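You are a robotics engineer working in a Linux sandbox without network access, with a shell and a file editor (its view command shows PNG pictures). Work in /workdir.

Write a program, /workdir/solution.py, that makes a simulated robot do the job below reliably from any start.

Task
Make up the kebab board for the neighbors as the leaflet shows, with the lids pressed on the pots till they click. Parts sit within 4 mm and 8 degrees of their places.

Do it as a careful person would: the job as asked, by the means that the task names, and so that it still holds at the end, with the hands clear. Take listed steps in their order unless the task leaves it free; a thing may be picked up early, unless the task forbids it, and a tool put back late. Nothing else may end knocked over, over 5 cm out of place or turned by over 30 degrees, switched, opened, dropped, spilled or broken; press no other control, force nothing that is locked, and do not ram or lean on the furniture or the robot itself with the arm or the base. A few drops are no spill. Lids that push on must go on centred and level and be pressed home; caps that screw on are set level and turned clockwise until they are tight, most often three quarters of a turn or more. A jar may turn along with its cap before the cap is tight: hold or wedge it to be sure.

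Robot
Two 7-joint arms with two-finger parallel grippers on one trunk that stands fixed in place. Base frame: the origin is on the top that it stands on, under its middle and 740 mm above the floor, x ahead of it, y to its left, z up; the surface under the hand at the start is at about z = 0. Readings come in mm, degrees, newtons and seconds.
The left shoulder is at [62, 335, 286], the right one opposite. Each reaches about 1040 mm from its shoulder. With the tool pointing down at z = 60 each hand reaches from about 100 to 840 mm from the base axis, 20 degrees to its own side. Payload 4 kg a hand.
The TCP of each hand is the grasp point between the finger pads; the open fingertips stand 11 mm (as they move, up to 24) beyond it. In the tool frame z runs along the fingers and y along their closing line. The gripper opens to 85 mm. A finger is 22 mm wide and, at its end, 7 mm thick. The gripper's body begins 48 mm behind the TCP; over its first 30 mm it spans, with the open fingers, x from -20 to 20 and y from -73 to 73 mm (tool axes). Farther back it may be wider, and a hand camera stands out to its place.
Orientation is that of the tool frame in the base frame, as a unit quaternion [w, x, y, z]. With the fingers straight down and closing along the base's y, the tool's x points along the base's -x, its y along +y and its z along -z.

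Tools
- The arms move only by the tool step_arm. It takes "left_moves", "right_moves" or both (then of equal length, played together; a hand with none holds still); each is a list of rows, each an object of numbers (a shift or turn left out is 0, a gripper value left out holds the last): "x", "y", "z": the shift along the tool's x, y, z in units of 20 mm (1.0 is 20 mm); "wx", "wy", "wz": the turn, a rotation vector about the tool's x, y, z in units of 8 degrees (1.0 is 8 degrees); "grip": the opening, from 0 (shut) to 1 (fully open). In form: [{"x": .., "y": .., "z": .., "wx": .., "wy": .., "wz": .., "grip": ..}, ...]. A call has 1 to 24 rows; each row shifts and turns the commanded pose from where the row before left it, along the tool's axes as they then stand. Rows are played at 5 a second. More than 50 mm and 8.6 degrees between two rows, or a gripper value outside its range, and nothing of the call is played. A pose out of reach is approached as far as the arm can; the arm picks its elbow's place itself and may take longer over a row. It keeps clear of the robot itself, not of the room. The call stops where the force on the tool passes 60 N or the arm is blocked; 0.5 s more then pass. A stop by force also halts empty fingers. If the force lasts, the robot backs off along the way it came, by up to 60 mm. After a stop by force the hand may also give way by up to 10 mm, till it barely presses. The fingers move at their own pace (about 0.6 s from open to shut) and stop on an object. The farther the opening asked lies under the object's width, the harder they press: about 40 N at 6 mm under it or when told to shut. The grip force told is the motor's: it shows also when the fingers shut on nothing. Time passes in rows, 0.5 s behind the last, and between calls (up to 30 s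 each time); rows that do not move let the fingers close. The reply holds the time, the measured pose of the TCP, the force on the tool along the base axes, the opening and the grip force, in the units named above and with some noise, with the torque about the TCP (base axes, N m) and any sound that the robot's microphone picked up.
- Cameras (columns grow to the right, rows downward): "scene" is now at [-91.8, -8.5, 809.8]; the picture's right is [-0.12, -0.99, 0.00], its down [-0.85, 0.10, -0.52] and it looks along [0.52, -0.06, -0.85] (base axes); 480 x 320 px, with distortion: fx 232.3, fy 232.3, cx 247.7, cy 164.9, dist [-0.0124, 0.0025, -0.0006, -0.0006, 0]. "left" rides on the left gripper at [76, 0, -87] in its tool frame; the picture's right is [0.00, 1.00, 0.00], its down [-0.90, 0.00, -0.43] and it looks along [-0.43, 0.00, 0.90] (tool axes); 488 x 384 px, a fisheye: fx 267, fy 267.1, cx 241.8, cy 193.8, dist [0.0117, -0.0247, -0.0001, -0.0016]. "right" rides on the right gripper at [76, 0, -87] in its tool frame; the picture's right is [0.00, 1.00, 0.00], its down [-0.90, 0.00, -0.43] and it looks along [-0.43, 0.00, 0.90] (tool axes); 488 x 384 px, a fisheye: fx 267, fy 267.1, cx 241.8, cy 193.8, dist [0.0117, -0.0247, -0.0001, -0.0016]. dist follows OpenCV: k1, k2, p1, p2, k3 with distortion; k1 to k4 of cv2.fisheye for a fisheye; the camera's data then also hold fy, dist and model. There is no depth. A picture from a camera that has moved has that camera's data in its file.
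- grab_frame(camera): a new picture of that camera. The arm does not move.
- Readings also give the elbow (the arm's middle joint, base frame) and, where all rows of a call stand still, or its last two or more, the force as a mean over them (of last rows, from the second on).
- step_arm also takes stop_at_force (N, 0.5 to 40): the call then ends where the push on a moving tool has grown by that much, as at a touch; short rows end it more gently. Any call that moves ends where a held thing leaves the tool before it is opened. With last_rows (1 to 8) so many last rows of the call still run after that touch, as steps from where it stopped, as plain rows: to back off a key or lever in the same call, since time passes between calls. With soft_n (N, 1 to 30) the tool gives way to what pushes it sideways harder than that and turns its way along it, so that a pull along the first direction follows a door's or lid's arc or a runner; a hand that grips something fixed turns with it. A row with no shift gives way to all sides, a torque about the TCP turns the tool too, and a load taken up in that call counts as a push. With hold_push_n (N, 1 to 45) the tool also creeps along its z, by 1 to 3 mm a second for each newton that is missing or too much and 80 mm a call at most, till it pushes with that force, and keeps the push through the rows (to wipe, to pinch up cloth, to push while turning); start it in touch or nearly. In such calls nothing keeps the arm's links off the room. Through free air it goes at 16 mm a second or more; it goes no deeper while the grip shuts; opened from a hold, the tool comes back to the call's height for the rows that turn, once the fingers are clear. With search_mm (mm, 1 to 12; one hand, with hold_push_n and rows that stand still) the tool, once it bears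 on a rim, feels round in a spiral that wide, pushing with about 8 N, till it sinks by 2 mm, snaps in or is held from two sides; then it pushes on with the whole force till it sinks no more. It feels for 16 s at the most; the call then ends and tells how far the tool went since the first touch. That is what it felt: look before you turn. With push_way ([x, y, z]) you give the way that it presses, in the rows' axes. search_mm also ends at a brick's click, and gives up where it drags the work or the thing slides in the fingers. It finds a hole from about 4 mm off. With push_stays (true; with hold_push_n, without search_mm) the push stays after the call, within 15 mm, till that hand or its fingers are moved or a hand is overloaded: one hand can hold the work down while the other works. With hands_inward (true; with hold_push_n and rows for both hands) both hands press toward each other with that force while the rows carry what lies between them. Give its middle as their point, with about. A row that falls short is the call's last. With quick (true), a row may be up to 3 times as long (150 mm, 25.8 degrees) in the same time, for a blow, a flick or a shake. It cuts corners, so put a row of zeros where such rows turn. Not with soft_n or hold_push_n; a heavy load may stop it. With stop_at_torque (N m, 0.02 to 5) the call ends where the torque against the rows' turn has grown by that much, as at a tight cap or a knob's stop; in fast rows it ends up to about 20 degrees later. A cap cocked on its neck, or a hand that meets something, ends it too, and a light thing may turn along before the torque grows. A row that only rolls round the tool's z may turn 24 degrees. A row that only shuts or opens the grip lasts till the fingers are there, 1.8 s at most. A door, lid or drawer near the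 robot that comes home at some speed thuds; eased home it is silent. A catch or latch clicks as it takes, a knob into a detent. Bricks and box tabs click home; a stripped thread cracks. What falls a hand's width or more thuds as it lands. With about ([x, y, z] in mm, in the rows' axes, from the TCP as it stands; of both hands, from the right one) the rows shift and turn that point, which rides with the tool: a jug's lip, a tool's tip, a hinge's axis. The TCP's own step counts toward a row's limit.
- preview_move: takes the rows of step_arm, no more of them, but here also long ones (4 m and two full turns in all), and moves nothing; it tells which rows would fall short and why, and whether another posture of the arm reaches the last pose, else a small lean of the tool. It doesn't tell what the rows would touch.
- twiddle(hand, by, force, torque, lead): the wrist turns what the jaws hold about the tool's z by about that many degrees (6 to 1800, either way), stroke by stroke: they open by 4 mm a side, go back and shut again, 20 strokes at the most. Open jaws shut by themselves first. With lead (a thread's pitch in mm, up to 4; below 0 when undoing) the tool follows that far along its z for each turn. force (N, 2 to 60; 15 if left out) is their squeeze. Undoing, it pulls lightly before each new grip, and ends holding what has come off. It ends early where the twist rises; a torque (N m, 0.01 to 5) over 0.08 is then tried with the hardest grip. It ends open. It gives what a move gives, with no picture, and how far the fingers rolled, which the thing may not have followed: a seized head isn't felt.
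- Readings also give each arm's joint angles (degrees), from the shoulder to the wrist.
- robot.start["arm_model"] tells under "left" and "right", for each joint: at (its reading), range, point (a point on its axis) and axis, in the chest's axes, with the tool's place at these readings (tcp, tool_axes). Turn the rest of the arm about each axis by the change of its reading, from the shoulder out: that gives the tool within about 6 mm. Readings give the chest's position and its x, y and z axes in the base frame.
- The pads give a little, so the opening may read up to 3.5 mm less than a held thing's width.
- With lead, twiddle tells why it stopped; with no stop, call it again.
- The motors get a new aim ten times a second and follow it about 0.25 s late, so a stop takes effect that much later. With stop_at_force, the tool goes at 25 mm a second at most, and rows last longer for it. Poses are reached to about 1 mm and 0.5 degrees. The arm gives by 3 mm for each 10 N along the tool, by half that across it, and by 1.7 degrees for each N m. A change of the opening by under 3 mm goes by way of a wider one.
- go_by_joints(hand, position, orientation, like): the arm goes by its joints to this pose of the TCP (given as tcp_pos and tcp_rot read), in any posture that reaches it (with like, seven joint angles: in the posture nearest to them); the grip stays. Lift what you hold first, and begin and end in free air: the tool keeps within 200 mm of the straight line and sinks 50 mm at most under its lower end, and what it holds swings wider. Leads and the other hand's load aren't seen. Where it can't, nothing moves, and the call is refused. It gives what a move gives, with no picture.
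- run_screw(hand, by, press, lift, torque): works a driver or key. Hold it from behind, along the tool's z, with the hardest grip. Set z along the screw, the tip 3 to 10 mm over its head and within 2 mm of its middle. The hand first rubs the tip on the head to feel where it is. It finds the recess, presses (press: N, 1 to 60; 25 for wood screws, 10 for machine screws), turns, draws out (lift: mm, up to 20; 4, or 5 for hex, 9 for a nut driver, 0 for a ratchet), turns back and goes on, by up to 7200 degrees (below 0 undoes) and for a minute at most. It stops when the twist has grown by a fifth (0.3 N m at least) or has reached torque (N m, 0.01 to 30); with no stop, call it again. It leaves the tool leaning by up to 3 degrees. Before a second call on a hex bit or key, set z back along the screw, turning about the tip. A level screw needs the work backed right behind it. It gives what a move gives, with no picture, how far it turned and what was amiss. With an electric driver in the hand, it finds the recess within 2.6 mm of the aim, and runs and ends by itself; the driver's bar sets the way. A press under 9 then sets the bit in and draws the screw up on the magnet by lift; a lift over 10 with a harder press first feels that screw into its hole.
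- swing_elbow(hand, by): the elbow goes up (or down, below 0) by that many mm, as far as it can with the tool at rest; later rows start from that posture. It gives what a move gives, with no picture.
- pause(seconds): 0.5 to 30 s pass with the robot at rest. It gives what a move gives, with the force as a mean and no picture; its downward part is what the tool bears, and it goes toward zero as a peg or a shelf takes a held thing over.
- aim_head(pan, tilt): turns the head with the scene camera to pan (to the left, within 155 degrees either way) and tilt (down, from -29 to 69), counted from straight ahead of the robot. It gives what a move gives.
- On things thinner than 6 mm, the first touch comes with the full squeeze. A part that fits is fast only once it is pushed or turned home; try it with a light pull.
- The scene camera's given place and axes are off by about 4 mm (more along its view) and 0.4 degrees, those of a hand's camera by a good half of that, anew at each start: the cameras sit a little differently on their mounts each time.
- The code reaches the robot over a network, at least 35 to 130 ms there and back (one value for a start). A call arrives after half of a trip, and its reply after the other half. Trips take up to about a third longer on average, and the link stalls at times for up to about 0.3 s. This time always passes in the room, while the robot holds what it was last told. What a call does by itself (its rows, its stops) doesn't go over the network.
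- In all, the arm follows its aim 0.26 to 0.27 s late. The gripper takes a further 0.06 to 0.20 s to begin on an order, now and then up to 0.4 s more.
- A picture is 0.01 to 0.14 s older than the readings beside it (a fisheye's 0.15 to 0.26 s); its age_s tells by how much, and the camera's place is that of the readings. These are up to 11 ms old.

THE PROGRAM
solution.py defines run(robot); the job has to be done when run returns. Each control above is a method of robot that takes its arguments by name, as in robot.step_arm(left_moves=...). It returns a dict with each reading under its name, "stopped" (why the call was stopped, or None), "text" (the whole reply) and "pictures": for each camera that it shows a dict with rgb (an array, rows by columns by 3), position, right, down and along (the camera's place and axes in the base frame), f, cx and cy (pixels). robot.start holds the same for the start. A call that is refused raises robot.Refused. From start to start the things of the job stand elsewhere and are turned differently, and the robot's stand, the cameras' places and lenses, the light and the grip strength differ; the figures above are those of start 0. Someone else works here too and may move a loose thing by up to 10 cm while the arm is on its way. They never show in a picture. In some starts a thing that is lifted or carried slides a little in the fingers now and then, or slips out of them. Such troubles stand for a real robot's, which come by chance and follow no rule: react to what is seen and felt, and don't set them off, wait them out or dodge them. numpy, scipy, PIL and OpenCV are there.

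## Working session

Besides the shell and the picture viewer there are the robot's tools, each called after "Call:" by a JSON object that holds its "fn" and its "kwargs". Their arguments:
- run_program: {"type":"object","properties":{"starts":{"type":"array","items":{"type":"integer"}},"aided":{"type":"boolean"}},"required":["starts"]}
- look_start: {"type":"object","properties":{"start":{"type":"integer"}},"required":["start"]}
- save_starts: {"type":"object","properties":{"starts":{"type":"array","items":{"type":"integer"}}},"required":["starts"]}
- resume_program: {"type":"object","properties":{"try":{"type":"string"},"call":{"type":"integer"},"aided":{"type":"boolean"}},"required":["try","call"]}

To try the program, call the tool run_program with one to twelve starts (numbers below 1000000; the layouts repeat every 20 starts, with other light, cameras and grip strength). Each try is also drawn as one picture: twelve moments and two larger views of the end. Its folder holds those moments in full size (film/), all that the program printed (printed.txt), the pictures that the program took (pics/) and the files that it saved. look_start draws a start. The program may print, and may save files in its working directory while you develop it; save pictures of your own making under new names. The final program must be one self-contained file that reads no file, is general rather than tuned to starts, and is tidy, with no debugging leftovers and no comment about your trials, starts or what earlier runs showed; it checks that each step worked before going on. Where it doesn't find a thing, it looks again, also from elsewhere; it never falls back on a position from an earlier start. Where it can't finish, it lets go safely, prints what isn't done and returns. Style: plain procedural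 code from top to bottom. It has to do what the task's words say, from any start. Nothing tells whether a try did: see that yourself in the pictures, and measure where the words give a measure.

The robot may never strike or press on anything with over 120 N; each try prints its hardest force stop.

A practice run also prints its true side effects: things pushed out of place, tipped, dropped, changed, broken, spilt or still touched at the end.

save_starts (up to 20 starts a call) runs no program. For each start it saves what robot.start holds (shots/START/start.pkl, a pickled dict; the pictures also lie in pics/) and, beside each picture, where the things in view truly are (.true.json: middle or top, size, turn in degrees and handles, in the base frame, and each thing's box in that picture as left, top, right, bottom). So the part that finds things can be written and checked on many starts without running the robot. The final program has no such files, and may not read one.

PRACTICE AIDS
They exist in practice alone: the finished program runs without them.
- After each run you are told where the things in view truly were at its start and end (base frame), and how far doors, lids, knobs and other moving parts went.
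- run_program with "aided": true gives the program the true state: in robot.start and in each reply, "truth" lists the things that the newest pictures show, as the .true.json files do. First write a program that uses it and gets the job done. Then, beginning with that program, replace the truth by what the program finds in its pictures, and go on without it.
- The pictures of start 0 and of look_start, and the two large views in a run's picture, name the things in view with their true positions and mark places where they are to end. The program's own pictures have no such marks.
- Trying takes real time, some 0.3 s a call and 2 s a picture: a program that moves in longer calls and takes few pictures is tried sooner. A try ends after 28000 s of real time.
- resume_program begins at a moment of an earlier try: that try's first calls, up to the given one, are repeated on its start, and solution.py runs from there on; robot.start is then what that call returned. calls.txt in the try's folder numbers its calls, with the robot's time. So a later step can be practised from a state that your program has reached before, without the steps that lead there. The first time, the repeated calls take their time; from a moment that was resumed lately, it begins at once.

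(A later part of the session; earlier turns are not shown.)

```bash
cd /workdir && cat src/b_fit.py src/c_find.py
```

```text
# ---------------------------------------------------------------- measuring in pictures

def project(pic, points):
    """Pixels of points given in the camera's frame."""
    x, y, z = np.moveaxis(points, -1, 0)
    k = pic['dist']
    if pic['model'] == 'fisheye':
        radius = np.hypot(x, y) + 1e-9
        off = np.minimum(np.arctan2(radius, z), 1.5)
        scale = off * np.polyval([*k[3::-1], 1], off ** 2) / radius
        u, v = x * scale, y * scale
    else:
        x, y = x / np.maximum(z, 1), y / np.maximum(z, 1)
        r2 = np.minimum(x * x + y * y, 4)
        scale = np.polyval([k[4], k[1], k[0], 1], r2)
        u = x * scale + 2 * k[2] * x * y + k[3] * (r2 + 2 * x * x)
        v = y * scale + 2 * k[3] * x * y + k[2] * (r2 + 2 * y * y)
    return np.stack([pic['cx'] + pic['f'] * u, pic['cy'] + pic['fy'] * v], -1)


def in_frame(pic, pixels):
    height, width = pic['rgb'].shape[:2]
    inside = (np.abs(pixels - (width / 2, height / 2)) < (width / 2 - 4, height / 2 - 4)).all(-1)
    return inside & (norm(pixels - (pic['cx'], pic['cy']), axis=-1) < 272)


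def sample(image, pixels):
    return cv2.remap(image, pixels.astype(np.float32), None, cv2.INTER_LINEAR, borderMode=cv2.BORDER_REPLICATE)


def edge_strength(pic, pixels, normals, offsets):
    """How sharply the colour changes across each edge sample, at each offset in pixels."""
    line = pixels[:, None] + offsets[:, None] * normals[:, None]
    tangents = normals[:, None, ::-1] * (1, -1)
    colours = sum(sample(pic['smooth'], line + shift * tangents) for shift in (-1.5, 0, 1.5)) / 3
    slope = ndimage.gaussian_filter1d(colours, 0.6 / PIXEL_STEP, 1, order=1, mode='nearest') / PIXEL_STEP
    base = ndimage.gaussian_filter1d(colours, 6 / PIXEL_STEP, 1, mode='nearest') + 20
    change = slope / base
    light = change.mean(-1, keepdims=True)
    return np.sqrt(light[..., 0] ** 2 + 3 * ((change - light) ** 2).sum(-1))


def edge_samples(kind, place, pic, pivot, mount, floor, blockers):
    """The visible edge samples: pixels, normals, and how twists of the thing and the camera shift them."""
    eye = pic['eye'] @ mount
    edges = KINDS[kind]['edges']
    shown = ((((inv(place) @ eye)[:3, 3] - edges[:, :1]) * edges[:, 2:]).sum(-1) > 0).all(1)
    points, tangents = edges[shown & (put(place, edges[:, 0])[:, 2] > floor), :2].swapaxes(0, 1)
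    to_camera = inv(eye)
    pixels = project(pic, put(to_camera @ place, points))
    seen = in_frame(pic, pixels) & ~hidden(eye[:3, 3], put(place, points), pic['blockers'] + blockers)
    points, pixels = points[seen], pixels[seen]
    ahead = project(pic, put(to_camera @ place, points + 0.2 * tangents[seen])) - pixels
    normals = unit(ahead[:, ::-1] * (1, -1))
    moved = [to_camera @ pivot @ nudge @ inv(pivot) @ place for nudge in NUDGES]
    moved += [inv(nudge) @ to_camera @ place for nudge in NUDGES]
    shifts = project(pic, np.array([put(frame, points) for frame in moved])) - pixels
    return pixels, normals, (shifts * normals).sum(-1).T * 10, seen.sum() / max(len(seen), 1)


def best_twist(strength, offsets, shifts):
    """Searches, coarse to fine, for the twist (in standard deviations) that lays most samples on edges."""
    random = np.random.default_rng(0)
    count, size = shifts.shape
    twists = np.r_[np.zeros((1, size)), random.normal(size=(1500, size))]
    for blur in (4, 2.5, 1.5, 1, 0.5):
        soft = ndimage.gaussian_filter1d(strength / (strength + 2 * WEAK_EDGE), blur / PIXEL_STEP / 2, 1)
        columns = np.clip((twists @ shifts.T - offsets[0]) / PIXEL_STEP + 0.5, 0, len(offsets) - 1).astype(int)
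        score = soft[np.arange(count), columns].mean(1) - 0.004 * (twists ** 2).sum(1)
        best = twists[np.argsort(-score)[:20]]
        spread = np.linalg.cholesky(inv(3 * shifts.T @ shifts / count / blur ** 2 + 4 * np.eye(size)))
        twists = np.r_[best, np.repeat(best, 30, 0) + random.normal(size=(600, size)) @ spread.T]
    return best[0]


def fit(kind, place, pics, sigma, pivot=None, floor=-99, blockers=(), mount_sigma=(0,) * 6):
    """Lays a thing's edges on the pictures' edges.

    sigma tells how far the pose may be off, along and about the pivot's axes. Gives the pose, the
    share of visible edge samples that found an edge, the share that is visible, and the camera's correction.
    """
    pivot = place if pivot is None else pivot
    sigma = np.array([*sigma, *mount_sigma], float)
    free = sigma > 0
    twist = np.zeros(12)
    for reach in (None, 2.5, 2, 1.5, 0):
        found, mount = pivot @ pose(twist[:3], twist[3:6]) @ inv(pivot) @ place, pose(twist[6:9], twist[9:])
        views = [edge_samples(kind, found, pic, pivot, mount, floor, list(blockers)) for pic in pics]
        shifts = np.concatenate([view[2] for view in views])[:, free] * sigma[free]
        if len(shifts) < 12:
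            return place, 0, 0, mount
        span = np.ceil(min(2.5 * norm(shifts, axis=1).max(), 60)) + 3 if reach is None else 8
        offsets = np.arange(-span, span + 0.01, PIXEL_STEP)
        strength = np.concatenate([edge_strength(pic, *view[:2], offsets)
                                   for pic, view in zip(pics, views) if len(view[0])])
        if reach is None:
            twist[free] = best_twist(strength, offsets, shifts) * sigma[free]
            continue
        left, middle, right = strength[:, :-2], strength[:, 1:-1], strength[:, 2:]
        peaks = middle * ((middle > left) & (middle >= right))
        where = offsets[1:-1] + PIXEL_STEP / 2 * (left - right) / np.minimum(left - 2 * middle + right, -1e-6)
        worth = peaks / (peaks + WEAK_EDGE) * np.exp(-0.5 * (where / (reach or 1.2)) ** 2)
        if not reach:
            return found, worth.max(1).mean(), np.mean([view[3] for view in views]), mount
        miss = where[np.arange(len(where)), worth.argmax(1)]
        step = np.zeros(free.sum())
        for _ in range(5):
            weighted = shifts.T * worth.max(1) / (1 + ((miss - shifts @ step) / (0.4 * reach)) ** 2)
            step = np.linalg.solve(weighted @ shifts + np.eye(len(step)), weighted @ miss - twist[free] / sigma[free])
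        twist[free] += step * sigma[free]


PIXEL_STEP = 0.5
WEAK_EDGE = 0.03
NUDGES = [pose(twist[:3], twist[3:]) for twist in 0.1 * np.eye(6)]



# ---------------------------------------------------------------- finding things in pictures

BOARD_COLOUR = np.log([1.34, 1.03, 0.725])


def ramp(values, low, high):
    return np.clip((values - low) / (high - low), 0, 1)


def colour_maps(pic):
    """How much each pixel has of each colour, from 0 to 1."""
    logs = np.log(pic['smooth'] + 4) - np.float32(STATE['balance'].get(pic['camera'], 0))
    soft = cv2.GaussianBlur(logs, (0, 0), 0.6 if pic['camera'] == 'scene' else 1.3)
    red, yellow = soft[..., 0] - soft[..., 1], soft[..., 1] - soft[..., 2]
    warmth, rust = red + yellow, red - 0.45 * yellow
    light = cv2.GaussianBlur(logs.mean(2), (0, 0), 0.5)
    size = 15 if pic['camera'] == 'scene' else 61
    around = np.minimum(cv2.blur(cv2.morphologyEx(light, cv2.MORPH_OPEN, np.ones((size, size))), (size, size)), np.median(light))
    plain = ramp(np.abs(rust), 0.16, 0.1) * ramp(warmth, 0.42, 0.3)
    return dict(
        warm=ramp(warmth, 0.2, 0.4), table=ramp(warmth, -0.1, -0.22), paper=ramp(warmth, -0.16, -0.04) * ramp(warmth, 0.45, 0.3),
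        walnut=ramp(rust, 0.14, 0.21) * ramp(rust, 0.55, 0.45) * ramp(light - around, 0.9, 0.5),
        meat=ramp(rust, 0.1, 0.17) * ramp(rust, 0.45, 0.35),
        toast=ramp(rust, 0.08, 0.03) * ramp(yellow, 0.05, 0.22) * ramp(red, -0.04, 0.02),
        yellow=ramp(yellow, 0.45, 0.7) * ramp(rust, -0.02, -0.1), red=ramp(rust, 0.33, 0.48),
        green=ramp(yellow - red, 0.08, 0.22) * ramp(red, 0, -0.1), blue=ramp(warmth, -0.38, -0.52),
        pale=plain * ramp(warmth, -0.22, -0.1) * ramp(light - around, -0.5, -0.1),
        white=plain * ramp(warmth, -0.3, -0.2) * ramp(light - around, 0.2, 0.5))


def maps_of(pic):
    if 'maps' not in pic:
        pic['maps'] = colour_maps(pic)
    return pic['maps']


def lookup(pic, image, points):
    """The image's values at points given in the camera's frame, and which of them it shows."""
    pixels = project(pic, points)
    columns, rows = np.moveaxis((pixels + 0.5).astype(int), -1, 0)
    return image[rows.clip(0, image.shape[0] - 1), columns.clip(0, image.shape[1] - 1)], in_frame(pic, pixels)


def shadow(pic, things):
    """The part of the picture that these things cover."""
    mask = np.zeros(pic['rgb'].shape[:2], np.uint8)
    for thing in things:
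        spec = KINDS[thing['kind']]
        points = put(inv(pic['eye']) @ thing['pose'], np.r_[spec['edges'][:, 0] * (thing['kind'] != 'kebab'), spec['hulls'][0]])
        if points[:, 2].min() > 5:
            cv2.fillConvexPoly(mask, cv2.convexHull(project(pic, points).round().astype(np.int32)), 1)
    return cv2.dilate(mask, np.ones((3, 3)))


def paint_of(pic, kind, known):
    """The picture as layers: the kind's side colour, its top colour, and where no known thing is."""
    colours, free = KINDS[kind]['colours'], 1 - shadow(pic, known)
    return np.dstack([maps_of(pic)[colours[0]], maps_of(pic)[colours[-1]], free])


def likeness(pic, paint, kind, places, floor=-99):
    """How well the colours inside and just outside its contour suit a thing at each pose, from 0 to 1."""
    spec, count = KINDS[kind], len(places)
    to_camera = (inv(pic['eye']) @ places).astype(np.float32)
    turns, shifts = to_camera[:, :3, :3], to_camera[:, :3, 3]
    eyes = -np.einsum('pji,pj->pi', turns, shifts)

    def facing(points, normals):
        above = places[:, 2, :3] @ points.T + places[:, 2, 3:] > floor
        return (eyes @ normals.T - (points * normals).sum(1)) * above

    def colours(pairs, points):
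        values, shown = lookup(pic, paint, np.einsum('pij,pj->pi', turns[pairs], points.astype(np.float32)) + shifts[pairs])
        return values[:, :2], values[:, 2] * shown

    points, normals = spec['skin'].swapaxes(0, 1)
    weights = facing(points, normals) / norm(eyes, axis=1, keepdims=True)
    pairs, rows = np.nonzero(weights > 0.05)
    values, free = colours(pairs, points[rows])
    share = np.where(normals[rows, 2] > 0.9, values[:, 1], values[:, 0])
    weights = weights[pairs, rows]
    inside = np.bincount(pairs, weights * share * free, count) / (np.bincount(pairs, weights * (0.4 + 0.6 * free), count) + 1e-6)

    points, _, first, second = spec['contour'][::max(1, len(spec['contour']) // 250)].swapaxes(0, 1)
    pairs, rows = np.nonzero((facing(points, first) > 0) & (facing(points, second) > 0))
    sight, outward = points[rows] - eyes[pairs], (first - second)[rows]
    reach = 2 + 1.5 * norm(sight, axis=1, keepdims=True) / pic['f']
    values, free = colours(pairs, points[rows] + reach * unit(np.cross(np.cross(sight, outward), sight)))
    return inside * (1 - 0.8 * np.bincount(pairs, values.max(1) * free, count) / (np.bincount(pairs, minlength=count) + 1e-6))


def poses(positions, turns):
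    result = np.tile(np.eye(4), (len(positions), 1, 1))
    result[:, :3, :3], result[:, :3, 3] = turns.as_matrix(), positions
    return result


def bottoms(kind, places):
    return (places[:, 2, :3] @ np.concatenate(KINDS[kind]['hulls']).T).min(1) + places[:, 2, 3]


def guesses(pic, paint, kind, fallen, centre, reach, random):
    """Random poses that put some point of the thing on its colour: as it waits, or in any attitude."""
    spec, eye, count = KINDS[kind], pic['eye'][:3, 3], 4000 if fallen else 1500
    spots = np.c_[centre[:2] + random.uniform(-reach, reach, (60000, 2)), np.full(60000, 20)]
    spots = spots[(spots[:, 0] > -80) & (spots[:, 0] < STATE['wall'] + 20)]
    values, shown = lookup(pic, paint, put(inv(pic['eye']), spots))
    weights = values[:, 1 - fallen:2].max(1) ** 2 * values[:, 2] * shown
    if weights.sum() < 1:
        return np.zeros((0, 4, 4))
    spots = random.choice(spots, count, p=weights / weights.sum(dtype=float))
    turns = Rotation.from_rotvec(random.uniform(0, 2 * np.pi, (count, 1)) * (0, 0, 1))
    if fallen:
        turns = turns * Rotation.from_euler('xy', random.uniform(-1, 1, (count, 2)) ** (1, 3) * (np.pi, 0.5))
    places = poses(np.zeros((count, 3)), turns)
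    heights = random.choice((0, 0, 8, 28), count) - bottoms(kind, places) if fallen else spec['height']
    anchors = turns.apply(random.choice(spec['skin'][:, 0], count))
    places[:, :3, 3] = eye + (spots - eye) * ((anchors[:, 2] + heights - eye[2]) / (20 - eye[2]))[:, None] - anchors
    return places


def candidates(pics, paints, kind, fallen, centre, reach, count):
    """The poses near the centre whose colours suit the pictures best, each with its likeness."""
    spec, random = KINDS[kind], np.random.default_rng(0)
    places = np.concatenate([guesses(pic, paint, kind, fallen, centre, reach, random) for pic, paint in zip(pics, paints)])
    size = norm(spec['hulls'][0], axis=1).max()
    floor = -99 if fallen else spec['stand'] - 1
    for spread, kept in ((8, 10), (6, 8), (5, 6), (4, 4), (3, 3), (2, 2), (1.5, 2), (0, 1)):
        scores = sum(likeness(pic, paint, kind, places, floor) for pic, paint in zip(pics, paints)) / len(pics)
        best = distinct(kind, places, scores, kept * count, 12 + spread / 2)
        places, scores = places[best], scores[best]
        if not spread or not len(places):
            return list(zip(scores, places))
        places = np.repeat(places, 30, 0)
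        nudges = random.normal(size=(len(places), 7)) * spread * (np.arange(len(places)) % 30 / 20)[:, None]
        shifts = (nudges[:, :3] + nudges[:, 6:] * places[:, :3, 0] * (size > 50) * size / 25) * (1, 1, fallen)
        turns = Rotation.from_rotvec(nudges[:, 3:6] * (fallen, fallen, 1) / (min(size, 25), size, size))
        places = poses(places[:, :3, 3] + shifts, Rotation.from_matrix(places[:, :3, :3]) * turns)
        if fallen:
            lows = bottoms(kind, places)
            places[:, 2, 3] += lows.clip(0, 60) - lows


def distinct(kind, places, scores, count, gap):
    """The indices of the best poses that differ from each other, the more so along a long thing."""
    spec = KINDS[kind]
    length = spec['hulls'][0][:, 0].max()
    ends = places[:, :3, 0] * length / 2 * (len(spec['spins']) < 3)
    tops = places[:, :3, 2] * 15 * (kind != 'kebab')
    scores, found = scores.copy(), []
    while len(found) < count and len(scores) and scores.max() > 0.15:
        best = scores.argmax()
        found.append(best)
        turned = np.minimum(norm(ends - ends[best], axis=1), norm(ends + ends[best], axis=1)) + norm(tops - tops[best], axis=1)
        shifted = norm(put(inv(places[best]), places[:, :3, 3]) * (min(1, 20 / length), 1, 1), axis=1)
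        scores[np.hypot(shifted, turned) < gap] = 0
    return np.array(found, int)


def look_alikes(kind, fallen):
    """The changes of a thing's pose that its colours hardly show."""
    changes = {'rest': [pose((x, 0, 0)) for x in (-50, -30, -15, 15, 30, 50)],
               'kebab': [pose((x, 0, 0)) for x in (-24, -12, 12, 24)]}.get(kind, [])
    if fallen and kind in ('rest', 'lid'):
        changes.append(pose(turn=(180, 0, 0)))
    if fallen and kind == 'pita':
        changes += [pose((0, 0, 9), (0, turn, 0)) @ pose((0, 0, -9)) for turn in (120, -120)]
    if fallen and kind != 'kebab':
        changes += [pose(turn=side * axis) for side in (20, -20, 10, -10) for axis in np.eye(3)[:1 if kind == 'rest' else 2]]
    return changes


def bluntness(pic, place):
    """Positive where the skewer's end on the pose's x side looks blunt, negative where it looks pointed."""
    xs, eye = np.arange(74, 110, 0.5), put(inv(place), pic['eye'][:3, 3])
    facing = place @ pose(turn=(np.degrees(np.arctan2(-eye[1], eye[2])), 0, 0))
    points = put(facing, grid(xs, np.arange(-6, 6.1, 0.5), [0]).reshape(len(xs), -1, 3))
    pixels = project(pic, put(inv(pic['eye']), points))
    if not in_frame(pic, pixels).all() or hidden(pic['eye'][:3, 3], points, pic['blockers']).any():
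        return 0
    strip = sample(pic['smooth'], pixels) @ (np.eye(3) - 0.25)
    ground, middle = strip[:, (0, 1, 2, -3, -2, -1)].mean(1), strip[:20, 8:-8].mean(0)
    wood = middle[norm(middle - ground[:20].mean(0), axis=1).argmax()] - ground
    widths = ((strip[:, 4:-4].mean(1) - ground) * wood).sum(1) / ((wood ** 2).sum(1) + 50)
    shapes = [[np.interp(xs, (end - taper, end, end + 0.3), (1, 0.16, 0)) for end in np.arange(94, 106, 0.25)] for taper in (0.5, 12.5)]
    shapes = ndimage.gaussian_filter1d(shapes, 1.4 * norm(eye - (100, 0, 0)) / pic['f'], mode='nearest')
    blunt, pointed = 1.004 - (unit(shapes) @ unit(widths)).max(1) ** 2
    return np.log(pointed / blunt)


def direction(pics, place):
    """Positive where a kebab points the way that its pose says, negative where it points the other way."""
    return sum(bluntness(pic, place) - bluntness(pic, place @ level((0, 0, 0), 180)) for pic in pics)


def judge(pics, paints, kind, start, fallen):
    """Fits a thing to the pictures from a first guess, and scores it by its edges and colours."""
    spec = KINDS[kind]
    swing = 230 / norm(spec['hulls'][0], axis=1).max()
    floor = -99 if fallen else spec['stand'] - 1
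    sigma = (3, 3, 1.5 * (kind == 'kebab'), 0, 0, swing * (len(spec['spins']) < 3))
    place, edges, seen, _ = fit(kind, start, pics, (3, 3, 3, 8, min(swing, 6), min(swing, 6)) if fallen else sigma, floor=floor)
    colours = np.mean([likeness(pic, paint, kind, place[None], floor)[0] for pic, paint in zip(pics, paints)])
    return dict(kind=kind, pose=place, step=None, fallen=fallen, edges=edges, colours=colours, seen=seen,
                score=edges * (colours + 0.5) / 1.5 * min(1, 0.6 + 0.6 * seen))


def overlap(thing, other):
    """Tells whether a part would take up some of another thing's room."""
    depths = distance(put(inv(other['pose']) @ thing['pose'], KINDS[thing['kind']]['skin'][:, 0]), planes_of(KINDS[other['kind']]['hulls'][0]))
    return (depths < 2).mean() > 0.08 or apart(thing['pose'], other['pose']) < 22


def by_score(things):
    return sorted(things, key=lambda thing: -thing['score'])


def detect(pics, kind, known, centre, reach, fallen=False, hints=()):
    """The things of a kind that the pictures show near the centre, besides the known ones; the surest first."""
    paints, found = [paint_of(pic, kind, known) for pic in pics], []
    starts = [place for colours, place in candidates(pics, paints, kind, fallen, centre, reach, 7) if colours > 0.3]
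    for thing in by_score(judge(pics, paints, kind, start, fallen) for start in [*hints, *starts]):
        if thing['score'] > 0.25 and len(found) < (2 if fallen else 6) and not any(overlap(thing, other) for other in found):
            for change in look_alikes(kind, fallen):
                thing = by_score([thing, judge(pics, paints, kind, thing['pose'] @ change, fallen)])[0]
            if kind == 'kebab' and direction(pics, thing['pose']) < 0:
                thing['pose'] = thing['pose'] @ level((0, 0, 0), 180)
            found.append(thing)
    return by_score(found)


def convincing(thing):
    return thing['edges'] > KINDS[thing['kind']]['least'] and thing['colours'] > 0.35 and thing['seen'] > 0.5 and thing['score'] > 0.42


def large_likeness(pic, kind, places):
    spec, to_camera = KINDS[kind], (inv(pic['eye']) @ places).astype(np.float32)
    inside, around = (np.prod(lookup(pic, maps_of(pic)[spec['colour']], points @ to_camera[:, :3, :3].swapaxes(1, 2)
                                     + to_camera[:, None, :3, 3]), 0).mean(1) for points in (spec['inside'], spec['around']))
    return inside * (1 - around)


def large_candidates(pic, kind, spots, yaws, count):
    """The poses of the board or a leaflet, at these spots and turns, whose colours suit the picture best."""
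    scores = np.array([large_likeness(pic, kind, poses(spots, Rotation.from_euler('z', yaw, degrees=True))) for yaw in yaws])
    best, found = scores.max(0), []
    for _ in range(count):
        found.append(level(spots[best.argmax()], yaws[scores[:, best.argmax()].argmax()]))
        best[norm(spots - found[-1][:3, 3], axis=1) < 200] = 0
    return found


def find_board(pic):
    """The board's pose and the share of its edges that were found."""
    place, = large_candidates(pic, 'board', grid(range(150, 650, 12), range(-500, 501, 12), [0]), range(0, 180, 4), 1)
    fits = [fit('board', place @ level((0, 0, 0), yaw), [pic], (7, 7, 0, 0, 0, 2))[:2] for yaw in (0, 180)]
    return max(fits, key=lambda result: result[1])


def find_leaflets(pic):
    places = large_candidates(pic, 'leaflet', grid(range(250, STATE['wall'] - 100, 8), range(-1000, 1001, 12), [0]), range(-20, 21, 4), 3)
    fits = [fit('leaflet', place, [pic], (10, 10, 0, 0, 0, 3))[:2] for place in places]
    fits = [result for result in fits if large_likeness(pic, 'leaflet', result[0][None])[0] > 0.35]
    least = min(0.66, max((edges for _, edges in fits), default=0))
    return [place for place, edges in fits if edges >= least]


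def find_wall(pic):
    """How far ahead the table's top ends."""
    xs = np.arange(500, 1000, 4)
    points = grid(xs, range(-900, 901, 10), [0]).reshape(len(xs), -1, 3)
    table = np.prod(lookup(pic, maps_of(pic)['table'], put(inv(pic['eye']), points)), 0).mean(1)
    return xs[np.argmax(np.maximum(table[:-4] - 3 * table[4:], 0) * (xs[:-4] > 560)) + 2]


def balance_colours(pic):
    """Sets the camera's colour balance by the board's wood."""
    points = put(STATE['board'], grid(range(-180, 20, 10), range(-60, 61, 10), [28]))
    colours, shown = lookup(pic, pic['smooth'], put(inv(pic['eye']), points))
    shown &= ~hidden(pic['eye'][:3, 3], points, pic['blockers'])
    STATE['balance'][pic['camera']] = np.log(np.median(colours[shown], 0) + 4) - BOARD_COLOUR
    pic.pop('maps', None)
```

```bash
cd /workdir && cat src/d_motion.py; cat dev/rec.py dev/log.py dev/drop.py dev/lib.py dev/build.sh
```

```text
# ---------------------------------------------------------------- talking to the robot

STATE = {}     # the robot, its last reading, the board's pose and each camera's colour balance
ARMS = {}      # for each hand: its commanded pose, its camera's correction, its load and whether it is parked
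THINGS = []    # the parts in the room: kind, pose, and the step that put them on the board
ROOM = []      # solids that stay where they are
MISSES = []    # the tool poses at which a grip came to nothing
HOPELESS = 250


def call(control, **arguments):
    reply = getattr(STATE['robot'], control)(**arguments)
    STATE['reading'] = reply
    STATE['clicked'] |= 'snap' in reply['text']
    return reply


def tool_of(hand):
    w, x, y, z = STATE['reading'][hand + '_tcp_rot']
    return pose(STATE['reading'][hand + '_tcp_pos'], Rotation.from_quat([x, y, z, w]).as_rotvec(degrees=True))


def gap_of(hand):
    return STATE['reading'][hand + '_finger_gap']


def holds(hand):
    load = ARMS[hand]['load']
    return load is not None and gap_of(hand) > 0.6 * load['width']


def look(camera):
    """Takes a picture and adds the camera's pose and what blocks its view."""
    call('pause', seconds=0.5)
    pic = dict(STATE['robot'].grab_frame(camera=camera)['pictures'][camera], camera=camera, blockers=[])
    pic['smooth'] = pic['rgb'].astype(np.float32)
    if camera in HANDS:
        pic['eye'] = tool_of(camera) @ CAMERA_MOUNT @ ARMS[camera]['mount']
        pic['blockers'] = gripper_solids(tool_of(camera), gap_of(camera)) + STATE['leaflets']
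        if not ARMS[OTHER[camera]]['parked']:
            pic['blockers'] += gripper_solids(tool_of(OTHER[camera]), gap_of(OTHER[camera]))
    else:
        axes = np.array([pic[key] for key in ('right', 'down', 'along', 'position')]).T
        pic['eye'] = np.r_[axes, [(0, 0, 0, 1)]] @ STATE['scene_mount']
    return pic


def set_gap(hand, gap):
    call('step_arm', **{hand + '_moves': [{'grip': gap / OPEN}]})


def play(hand, poses, gap=None, **options):
    """Leads the hand through the poses. Tells whether it got to the end without a stop."""
    arm = ARMS[hand]
    arm['parked'] = False
    for first in range(0, len(poses), 24):
        rows, chunk = [], poses[first:first + 24]
        for before, after in zip([arm['aim'], *chunk], chunk):
            step = inv(before) @ after
            rows.append(dict(zip(('x', 'y', 'z', 'wx', 'wy', 'wz'), np.r_[step[:3, 3] / 20, turn_of(step) / 8].tolist())))
        if gap is not None:
            rows[0]['grip'] = gap / OPEN
        stopped = call('step_arm', **{hand + '_moves': rows}, **options)['stopped']
        if stopped and "row's line" in stopped:
            way = unit(chunk[-1][:3, 3] - arm['aim'][:3, 3])
            arm['aim'] = pose(way * (way @ (tool_of(hand) - arm['aim'])[:3, 3])) @ arm['aim']
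        else:
            arm['aim'] = tool_of(hand) if stopped else chunk[-1]
        if stopped:
            return False
    return True


def blend(a, b, share):
    result = a @ pose(turn=share * turn_of(inv(a) @ b))
    result[:3, 3] = a[:3, 3] + share * (b[:3, 3] - a[:3, 3])
    return result


def move(hand, goal, step=30, **options):
    """Moves in a straight line; step is the length of a row."""
    start = ARMS[hand]['aim']
    count = int(max(apart(start, goal) / step, norm(turn_of(inv(start) @ goal)) / 6)) + 1
    return play(hand, [blend(start, goal, (i + 1) / count) for i in range(count)], **options)


def shift(hand, way, step=30, **options):
    return move(hand, pose(way) @ ARMS[hand]['aim'], step, **options)


def feel(hand, way, force, step=5):
    """Shifts the hand slowly and stops at a touch. Tells whether the way was free."""
    return shift(hand, way, step, stop_at_force=force)


def steer(hand, goal, share=1, **options):
    """Moves to a nearby goal and makes up for a share of what the hand is now off its commanded pose."""
    off = inv(tool_of(hand)) @ ARMS[hand]['aim']
    return move(hand, goal @ blend(np.eye(4), off, share), 12, **options)


def withdraw(hand, by):
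    move(hand, behind(ARMS[hand]['aim'], by))


# ---------------------------------------------------------------- planning motions

def obstacles(but=None):
    solids = ROOM + STATE['leaflets'] + (solids_of('board', STATE['board']) if 'board' in STATE else [])
    for thing in THINGS:
        if thing is not but:
            solids = solids + solids_of(thing['kind'], thing['pose']) + stand_of(thing)
    return solids


def stand_of(thing):
    """The piece of the holder or rack that a waiting rest or pita stands in."""
    size = {'rest': (212, 30, 20), 'pita': (100, 50, 28)}.get(thing['kind'])
    if not size or thing['step'] is not None or thing['fallen']:
        return []
    return [planes_of(put(raised(thing['pose'], -thing['pose'][2, 3]), prism(rectangle(*size[:2]), 0, size[2])))]


def arm_solids(hand):
    """The hand with its load, and the forearm."""
    tool, load = tool_of(hand), ARMS[hand]['load']
    forearm = planes_of(tube(put(tool, (0, 0, -WRIST)), STATE['reading'][hand + '_elbow'], 55))
    return hand_solids(tool, gap_of(hand)) + [forearm] + (solids_of(load['kind'], tool @ load['in_hand']) if load else [])


def load_balls(hand):
    """What the hand holds, as balls in the tool frame."""
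    load = ARMS[hand]['load']
    if not load:
        return np.zeros((0, 4))
    corners = np.concatenate(KINDS[load['kind']]['hulls'])
    low, high = corners.min(0), corners.max(0)
    points = grid(np.linspace(low[0], high[0], 7), (low[1], high[1]), (low[2], high[2]))
    return np.c_[put(load['in_hand'], points), np.full(len(points), 5)]


def clearances(tools, balls, solids):
    """For each tool pose, the balls' least distance from each solid."""
    planes = np.concatenate(solids).astype(np.float32)
    centres = (balls[:, :3] @ tools[..., :3, :3].swapaxes(-1, -2) + tools[..., None, :3, 3]).astype(np.float32)
    firsts = np.cumsum([0] + [len(solid) for solid in solids[:-1]])
    return (np.maximum.reduceat(centres @ planes[:, :3].T + planes[:, 3], firsts, -1) - balls[:, 3:]).min(-2)


def strain(joints):
    """How near the joints are to their limits: 0 at ease, 100 at a limit."""
    low, easy_low, easy_high, high = JOINT_RANGES.T
    excess = np.maximum((easy_low - joints) / (easy_low - low), (joints - easy_high) / (high - easy_high))
    return 100 * (np.maximum(excess, 0) ** 3).sum(-1)


def posture(hand):
    return np.array(STATE['reading'][hand + '_joint angles'])


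def crowding(tools, gap, solids, backs=(0,)):
    """For each tool pose, what the nearness of the solids costs there and farther back along the fingers."""
    tools, balls = np.array(tools)[:, None] @ [pose((0, 0, -back)) for back in backs], hand_balls(gap)
    fingers, body = (clearances(tools, balls[chosen], solids) for chosen in (balls[:, 3] < 10, balls[:, 3] > 10))
    return (np.maximum(4 - fingers, 0) ** 2 / 4 + np.maximum(15 - body, 0) ** 2 / 3
            + 30 * np.maximum(-np.minimum(fingers + 1, body), 0)).sum(-1).max(1)


def awkwardness(hand, tools, backs=(0,)):
    """For each tool pose and swivel, what the arm's posture costs there and farther back along the fingers."""
    tools = np.array(tools)[:, None] @ [pose((0, 0, -back)) for back in backs]
    joints = joints_of(hand, tools[:, :, None], SWIVELS)
    return strain(joints).max(1) + (SWIVELS - 25) ** 2 / 400 + np.abs(joints[:, 0] - posture(hand)).max(-1) / 20


def trouble(hand, tools, gap, solids, backs=(0,)):
    return crowding(tools, gap, solids, backs) + awkwardness(hand, tools, backs).min(1)


def legs_trouble(hand, postures, balls, solids):
    """What going by the joints through these postures costs in nearness, tilt and strain; and the least room."""
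    joints = np.linspace(postures[:-1], postures[1:], 14, axis=1)
    tools = tools_of(hand, joints)
    room = clearances(tools, balls, solids).min(-1)
    tilt = np.degrees(np.arccos(np.minimum(-tools[..., 2, 2], 1)))
    spots = tools[..., :3, 3]
    bulge = norm(spots - np.linspace(spots[:, 0], spots[:, -1], 14, axis=1), axis=-1)
    sag = spots[:, [0, -1], 2].min(1)[:, None] - spots[..., 2]
    excess = np.array([min(35, room[0, 0] - 4, room[-1, -1] - 4) - room, tilt - max(tilt[0, 0], tilt[-1, -1]) - 10,
                       bulge - 140, sag - 30, (strain(joints) - strain(joints[[0, -1], [0, -1]]).max() - 60) / 10])
    return (np.maximum(excess, 0) ** 2).sum(), room.min() - min(0, room[0, 0], room[-1, -1])


def route(hand, goal, swivel, seed):
    """The stops on a clear way to the goal, each as tool pose and joint angles."""
    start, end = posture(hand), joints_of(hand, goal, swivel)
    balls, solids = np.r_[hand_balls(gap_of(hand)), load_balls(hand)], obstacles() + arm_solids(OTHER[hand])
    random, options = np.random.default_rng(seed), []
    for count in range(min(seed, 2), 4):
        shares = np.linspace(0, 1, count + 2)[1:-1, None]
        middles = tools_of(hand, start + shares * (end - start))
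        for middle, along in zip(middles, unit((1 - shares) * tool_of(hand)[:3, 2] + shares * goal[:3, 2])):
            middle[:3, :3] = Rotation.align_vectors([along], [middle[:3, 2]])[0].as_matrix() @ middle[:3, :3]
        best, least = np.zeros((count, 4)), np.inf
        for attempt in range(1 + 70 * count):
            offsets = best + (attempt > 0) * random.normal(size=4) * (50, 50, 40, 12) * random.random((count, 1)) ** 2
            tools = middles.copy()
            tools[:, :3, 3] += offsets[:, :3]
            postures = np.array([start, *joints_of(hand, tools, swivel + offsets[:, 3]), end])
            cost, room = legs_trouble(hand, postures, balls, solids)
            if cost < least:
                best, least = offsets, cost
                options.append((cost + 20 * count, room, list(zip([*tools, goal], postures[1:]))))
            if cost < 15:
                return options[-1][2]
    _, room, stops = min(options, key=lambda option: option[0])
    return stops if room > -2 else []


def fly(hand, goal, ahead=0):
    """Goes through free air, in a posture that also suits the next stretch ahead. Gives up where a load is lost."""
    for seed in range(5):
        swivel = SWIVELS[awkwardness(hand, [goal], (0, -ahead))[0].argmin()]
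        for tool, joints in route(hand, goal, swivel, seed):
            if ARMS[hand]['load'] and not holds(hand):
                return
            x, y, z, w = Rotation.from_matrix(tool[:3, :3]).as_quat().tolist()
            try:
                stopped = call('go_by_joints', hand=hand, position=tool[:3, 3].tolist(), orientation=[w, x, y, z],
                               like=joints.tolist())['stopped']
            except STATE['robot'].Refused:
                break
            ARMS[hand].update(aim=tool_of(hand) if stopped else tool, parked=False)
            if stopped:
                call('pause', seconds=0.5)
                break
            if tool is goal:
                return
    raise RuntimeError('the %s hand found no clear way' % hand)


def travel(hand, goal, ahead=0):
    """Flies to the goal with the other hand out of the way."""
    park(OTHER[hand])
    fly(hand, goal, ahead)


def easiest(hands, tools):
    """The hand and the pose, among the given ones, that are easiest to get to."""
    options = []
    for hand in hands:
        cost = trouble(hand, tools, OPEN, obstacles()) + 40 * (1 - np.array(tools)[:, 2, 2] ** 2)
        options.append((cost.min() + 25 * ARMS[hand]['parked'], hand, tools[cost.argmin()]))
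    cost, hand, tool = min(options, key=lambda option: option[0])
    if cost > HOPELESS:
        raise RuntimeError('no hand can get there')
    return hand, tool


def park(hand):
    if not ARMS[hand]['parked']:
        fly(*easiest([hand], [tool_pose(SHOULDER[hand] * (1, 2, 1) + (220, 0, 50), yaw) for yaw in range(0, 360, 30)]))
        ARMS[hand]['parked'] = True


def view(target, height, hands=HANDS, yaws=range(0, 360, 30), leans=(-15, 0, 15, 30)):
    """Brings a hand camera over the target and takes a picture."""
    hand, tool = easiest(hands, [tool_pose(target, yaw, lean) @ pose((-30, 0, -height)) for yaw in yaws for lean in leans])
    travel(hand, tool)
    return look(hand)


def begin(robot):
    STATE.clear()
    STATE.update(robot=robot, reading=robot.start, clicked=False, balance={}, wall=800, leaflets=[], scene_mount=np.eye(4))
    ARMS.update({hand: dict(aim=tool_of(hand), mount=np.eye(4), load=None, parked=False) for hand in HANDS})
    THINGS.clear()
    MISSES.clear()
    ROOM[:] = [np.array([(0, 0, 1.0, 0)]), planes_of(prism(circle(50, count=12), 0, 60)),
               planes_of(prism(rectangle(146, 52), 58, 118)), planes_of(prism(circle(30, count=8), 0, 900))]
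    for x, y, _ in SHOULDER.values():
        ROOM.append(planes_of(prism(circle(52, x, y, 12), 0, 230)))
        ROOM.append(planes_of(prism(circle(85, x, y, 12), 225, 350)))



# ---------------------------------------------------------------- development harness
import pickle, time, traceback
np.set_printoptions(precision=1, suppress=True, linewidth=200)
NAMES={'serving board':'board','skewer rest':'rest','lamb kebab':'kebab','rice pot':'rice','tzatziki pot':'tzatziki','harissa pot':'harissa','pot lid':'lid','toasted pita':'pita','leaflet':'leaflet'}
DEV=dict(n=0,calls=0,truth=None,log=[],t0=time.time())
def tpose(t):
    c=list(t['centre'])
    if t['name']=='serving board': c[2]=0
    return level(c,t.get('yaw',0))
def tw(T): return np.r_[T[:3,3],turn_of(T)]
def say(*a):
    with open('log.txt','a') as f: print('[%d t%.0f p%d]'%(DEV['calls'],STATE['reading']['t'],DEV['n']),*a,file=f)
def stack(): return [f.name for f in traceback.extract_stack() if f.name in globals() and f.name not in('stack','look','call','run')]
class Proxy:
    def __init__(s,robot): s._r=robot; s.start=robot.start; s.Refused=robot.Refused; DEV['truth']=robot.start.get('truth')
    def __getattr__(s,name):
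        def f(**k):
            try: r=getattr(s._r,name)(**k)
            except s.Refused as e: say('REFUSED',name,e,{a:b for a,b in k.items() if 'moves' not in a}); raise
            DEV['calls']+=1
            if 'truth' in r: DEV['truth']=r['truth']
            if name!='grab_frame':
                ex=[l for l in r['text'].split('\n') if not l.startswith(('t:','left_','right_','chest','head','left joints allow','right joints allow'))]
                DEV['log'].append(dict(n=DEV['calls'],name=name,stack=stack(),keys=[x for x in k],ex=ex,r={a:b for a,b in r.items() if a not in('pictures','text')}))
                ex=[e for e in ex if e and 'changed by as much as was asked' not in e]
                if ex: say('/'.join(stack()[3:7]),'!!',*ex)
            return r
        return f
_look=look
def look(camera):
    pic=_look(camera)
    d={k:v for k,v in pic.items() if k not in('smooth','rgb')}
    d.update(png=cv2.imencode('.png',pic['rgb'])[1],truth=DEV['truth'],stack=stack(),call=DEV['calls'],t=STATE['reading']['t'],things=[{k:v for k,v in t.items() if k!='pics'} for t in THINGS],board=STATE.get('board'),step=DEV.get('step'),case=DEV.get('case'),held={h:ARMS[h]['load'] and {k:v for k,v in ARMS[h]['load'].items() if k!='pics'} for h in HANDS},wall=STATE['wall'],leaflets=STATE['leaflets'],room=list(ROOM),white=STATE.get('balance'),
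             tool=tool_of(camera) if camera in HANDS else None,gap=gap_of(camera) if camera in HANDS else None)
    pickle.dump(d,open('p%03d.pkl'%DEV['n'],'wb')); pic['truth']=DEV['truth']; DEV['n']+=1
    return pic
def coordinates(hand,T): return np.r_[T[:3,3],np.degrees(np.arctan2(-T[1,0],-T[0,0])),angle(T[:3,2],np.array([0,0,-1.]))],posture(hand).astype(int)
_route=route
def route(hand,goal,sw,seed):
    t0=time.process_time(); r=_route(hand,goal,sw,seed)
    if seed or len(r)!=1 and len(r)!=2: say('  route',hand,'seed',seed,'stops',len(r),'cpu %.1f'%(time.process_time()-t0),goal[:3,3])
    return r
def harness(job,robot):
    try: job(Proxy(robot))
    except Exception:
        print(traceback.format_exc()); say(traceback.format_exc())
    say('end; cpu %.0f wall %.0f'%(time.process_time(),time.time()-DEV['t0']))
    pickle.dump(DEV['log'],open('calls.pkl','wb'))
def wrap(name,before=None,after=None):
    f=globals()[name]
    def g(*a,**k):
        if before: before(*a,**k)
        r=f(*a,**k)
        if after: after(r,*a,**k)
        return r
    globals()[name]=g
def att(P): return '%s t%.0f y%.0f'%(P[:3,3].round(),angle(P[:3,2],np.array([0,0,1.])),np.degrees(np.arctan2(P[1,0],P[0,0])))
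def tell(t): return '%s%s %s e%.2f c%.2f'%(t['kind'],'(F)' if t['fallen'] else '',att(t['pose']),t['edges'],t['colours'])
def after_fit(r,kind,place,pics,*a,**k):
    st=[x for x in stack() if x not in('fit','after_fit')]
    if st and st[-1] in('refit','measure','sits','calibrate','hand_over'):
        ts=[t for t in (pics[-1].get('truth') or []) if NAMES.get(t['name'])==kind]; x=''
        if ts:
            t=min(ts,key=lambda t:apart(tpose(t),r[0])); x='err %s tilt %.0f/%d'%(r[0][:3,3]-tpose(t)[:3,3],angle(r[0][:3,2],np.array([0,0,1.])),t['tilt'])
        say('  fit',st[-1],kind,'n%d q %.2f v %.2f'%(len(pics),*r[1:3]),'moved',tw(inv(place)@r[0]),x)
wrap('fit',None,after_fit)
wrap('do_step',lambda s:(DEV.update(step=s),say('STEP',s,STEPS[s][0])))
wrap('pick',None,lambda r,s:say(' pick ->',r and (r,'gap',gap_of(r),*coordinates(r,tool_of(r)))))
wrap('grasp',None,lambda r,t,w:say('  grasp ->',r,'gap',gap_of(w['hand'])))
wrap('deliver',None,lambda r,h,s:say(' deliver ->',r,'gap',gap_of(h),*coordinates(h,tool_of(h))))
wrap('lower',None,lambda r,h,s,_,a:say('  lower early %.1f'%r,'aside',a,'gap',gap_of(h),'F',STATE['reading'][h+'_ft_force']))
wrap('choose',None,lambda r,s:say('  choose',tell(r[0]),'cost %.0f'%r[1]['cost'],r[1]['hand'],'lean %.0f'%angle((r[0]['pose']@r[1]['grip'])[:3,2],np.array([0,0,-1.])),'w',r[1]['width'],'RELAY %.0f'%r[1]['relay']['cost'] if 'relay' in r[1] else ''))
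wrap('feel',None,lambda r,h,w,*a,**k:'lower' in stack() or say('  feel free' if r else '  feel touch',np.array(w,float),'at',tool_of(h)[:3,3],'F',STATE['reading'][h+'_ft_force']))
wrap('search',lambda k,n:say(' SEARCH',k,n),lambda r,k,n:say(' search done; missing',missing(k)))
wrap('identify',None,lambda r,k,s,p:say('  IDENTIFY',k,s,len(p),'->',[tell(t) for t in waiting(k) if t.get('pics') is p]))
wrap('detect',None,lambda r,p,k,*a,**kw:stack()[-2 if stack()[-1]=='detect' else -1] in('search','identify') and say('    detect',len(p),[tell(t) for t in r[:3]]))
wrap('scan',None,lambda r,p,k:say('  scan missing',{x:missing(x) for x in PARTS if missing(x)}))
wrap('survey',None,lambda r:say('SURVEY',*['\n    '+tell(t) for t in THINGS]))
wrap('sits',None,lambda r,s,p:r or say('  NOT SITTING',s))
wrap('let_go',lambda h:ARMS[h]['load'] and say(' LET GO' if holds(h) else ' LOST',h,ARMS[h]['load']['kind'],tool_of(h)[:3,3]))
wrap('hand_over',lambda g,w:say(' HAND OVER',g),lambda r,g,w:say(' handed ->',r))
wrap('locate_board',lambda:say(' locate board'))
def run(robot): harness(job,robot)
_pick2=pick
def pick(step):
    hand=_pick2(step)
    rng=DEV.setdefault('rng',np.random.default_rng(int(abs(STATE['reading']['t'])*1000)))
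    done=DEV.setdefault('dropped',set())
    if hand and holds(hand) and step not in done:
        done.add(step)
        if rng.random()<DROP.get(STEPS[step][0],0.5):
            a=tool_of(hand); b=seat_of(step)[:3,3]; share=max(rng.random()-0.5,0)**2*3
            if share>0.05: fly(hand,pose((b-a[:3,3])*(share,share,0)+(0,0,rng.uniform(0,40)))@a)
            if holds(hand):
                g=tool_of(hand); ang=rng.uniform(0,6.28); way=np.array([np.cos(ang),np.sin(ang),0])*rng.uniform(1,9)
                tv=np.cross(way,(0,0,1))/norm(way)*rng.uniform(0,5); ps=[]
                for i in range(1,5):
                    p=pose(turn=tv*i)@g; p[:3,3]=g[:3,3]+way*i; ps.append(p)
                play(hand,ps,gap=OPEN); set_gap(hand,0); say(' DROPPED',STEPS[step][0])
    return hand
DROP=dict(rest=0.7,kebab=0.2,rice=0.4,tzatziki=0.4,harissa=0.4,lid=0.5,pita=0.6)
_identify=identify
def identify(k,s,p):
    _identify(k,s,p)
    for t in {tuple(t['centre']):t for q in p for t in q['truth'] or [] if NAMES.get(t['name'])==k and norm(np.array(t['centre'][:2])-s[:2])<100}.values(): say('    truth',t['centre'],'t',t['tilt'],'y',t['yaw'])
import sys,pickle,glob,json,time,os
for f in sorted(glob.glob('/workdir/src/[a-y]_*.py')): exec(compile(open(f).read(),f,'exec'))
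np.set_printoptions(precision=2,suppress=True,linewidth=190)
NAMES={'serving board':'board','skewer rest':'rest','lamb kebab':'kebab','rice pot':'rice','tzatziki pot':'tzatziki','harissa pot':'harissa','pot lid':'lid','toasted pita':'pita','leaflet':'leaflet'}
def tpose(t):
    c=list(t['centre'])
    if t['name']=='serving board': c[2]=0
    return level(c,t.get('yaw',0))
def qpose(p,q):
    T=np.eye(4); T[:3,:3]=Rotation.from_quat([*q[1:],q[0]]).as_matrix(); T[:3,3]=p; return T
def draw(im,pic,kind,place,seated=-99,col=(0,255,0),sc=2,blockers=()):
    px,n,_,_=edge_samples(kind,place,pic,place,np.eye(4),seated,list(blockers))
    for (u,v) in px: cv2.circle(im,(int((u+.5)*sc*8-4),int((v+.5)*sc*8-4)),8,col,-1,cv2.LINE_AA,3)
def big(pic,sc=2,g=0.8): return cv2.resize((255*(pic['rgb']/255.)**g).astype(np.uint8),None,fx=sc,fy=sc,interpolation=cv2.INTER_CUBIC)
def sheet(ims,nc,name='a',labels=None,flip=True):
    H=max(i.shape[0] for i in ims);W=max(i.shape[1] for i in ims); out=[]
    for k,i in enumerate(ims):
        if flip and abs(i.shape[0]/i.shape[1]-384/488)<0.003: i=i[::-1,::-1]
        c=np.zeros((H,W,3),np.uint8); c[:i.shape[0],:i.shape[1]]=i
        if labels: cv2.putText(c,labels[k],(4,14),0,0.45,(255,255,0),1)
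        out.append(c)
    while len(out)%nc: out.append(out[0]*0)
    cv2.imwrite(f'/workdir/out/{name}.png',np.vstack([np.hstack(out[i:i+nc]) for i in range(0,len(out),nc)])[:,:,::-1])
def tw(T): return np.r_[T[:3,3],turn_of(T)]
def load(f):
    p=pickle.load(open(f,'rb')); p['rgb']=cv2.imdecode(p['png'],1); p['smooth']=p['rgb'].astype(np.float32); p['file']=f; return p
def short(f): return f.split('runs/')[-1].replace('_start','s').replace('.pkl','')
#!/bin/bash
cd /workdir; cat src/[a-z]_*.py "$@" > solution.py; python3 -m py_compile solution.py && wc -l solution.py
```

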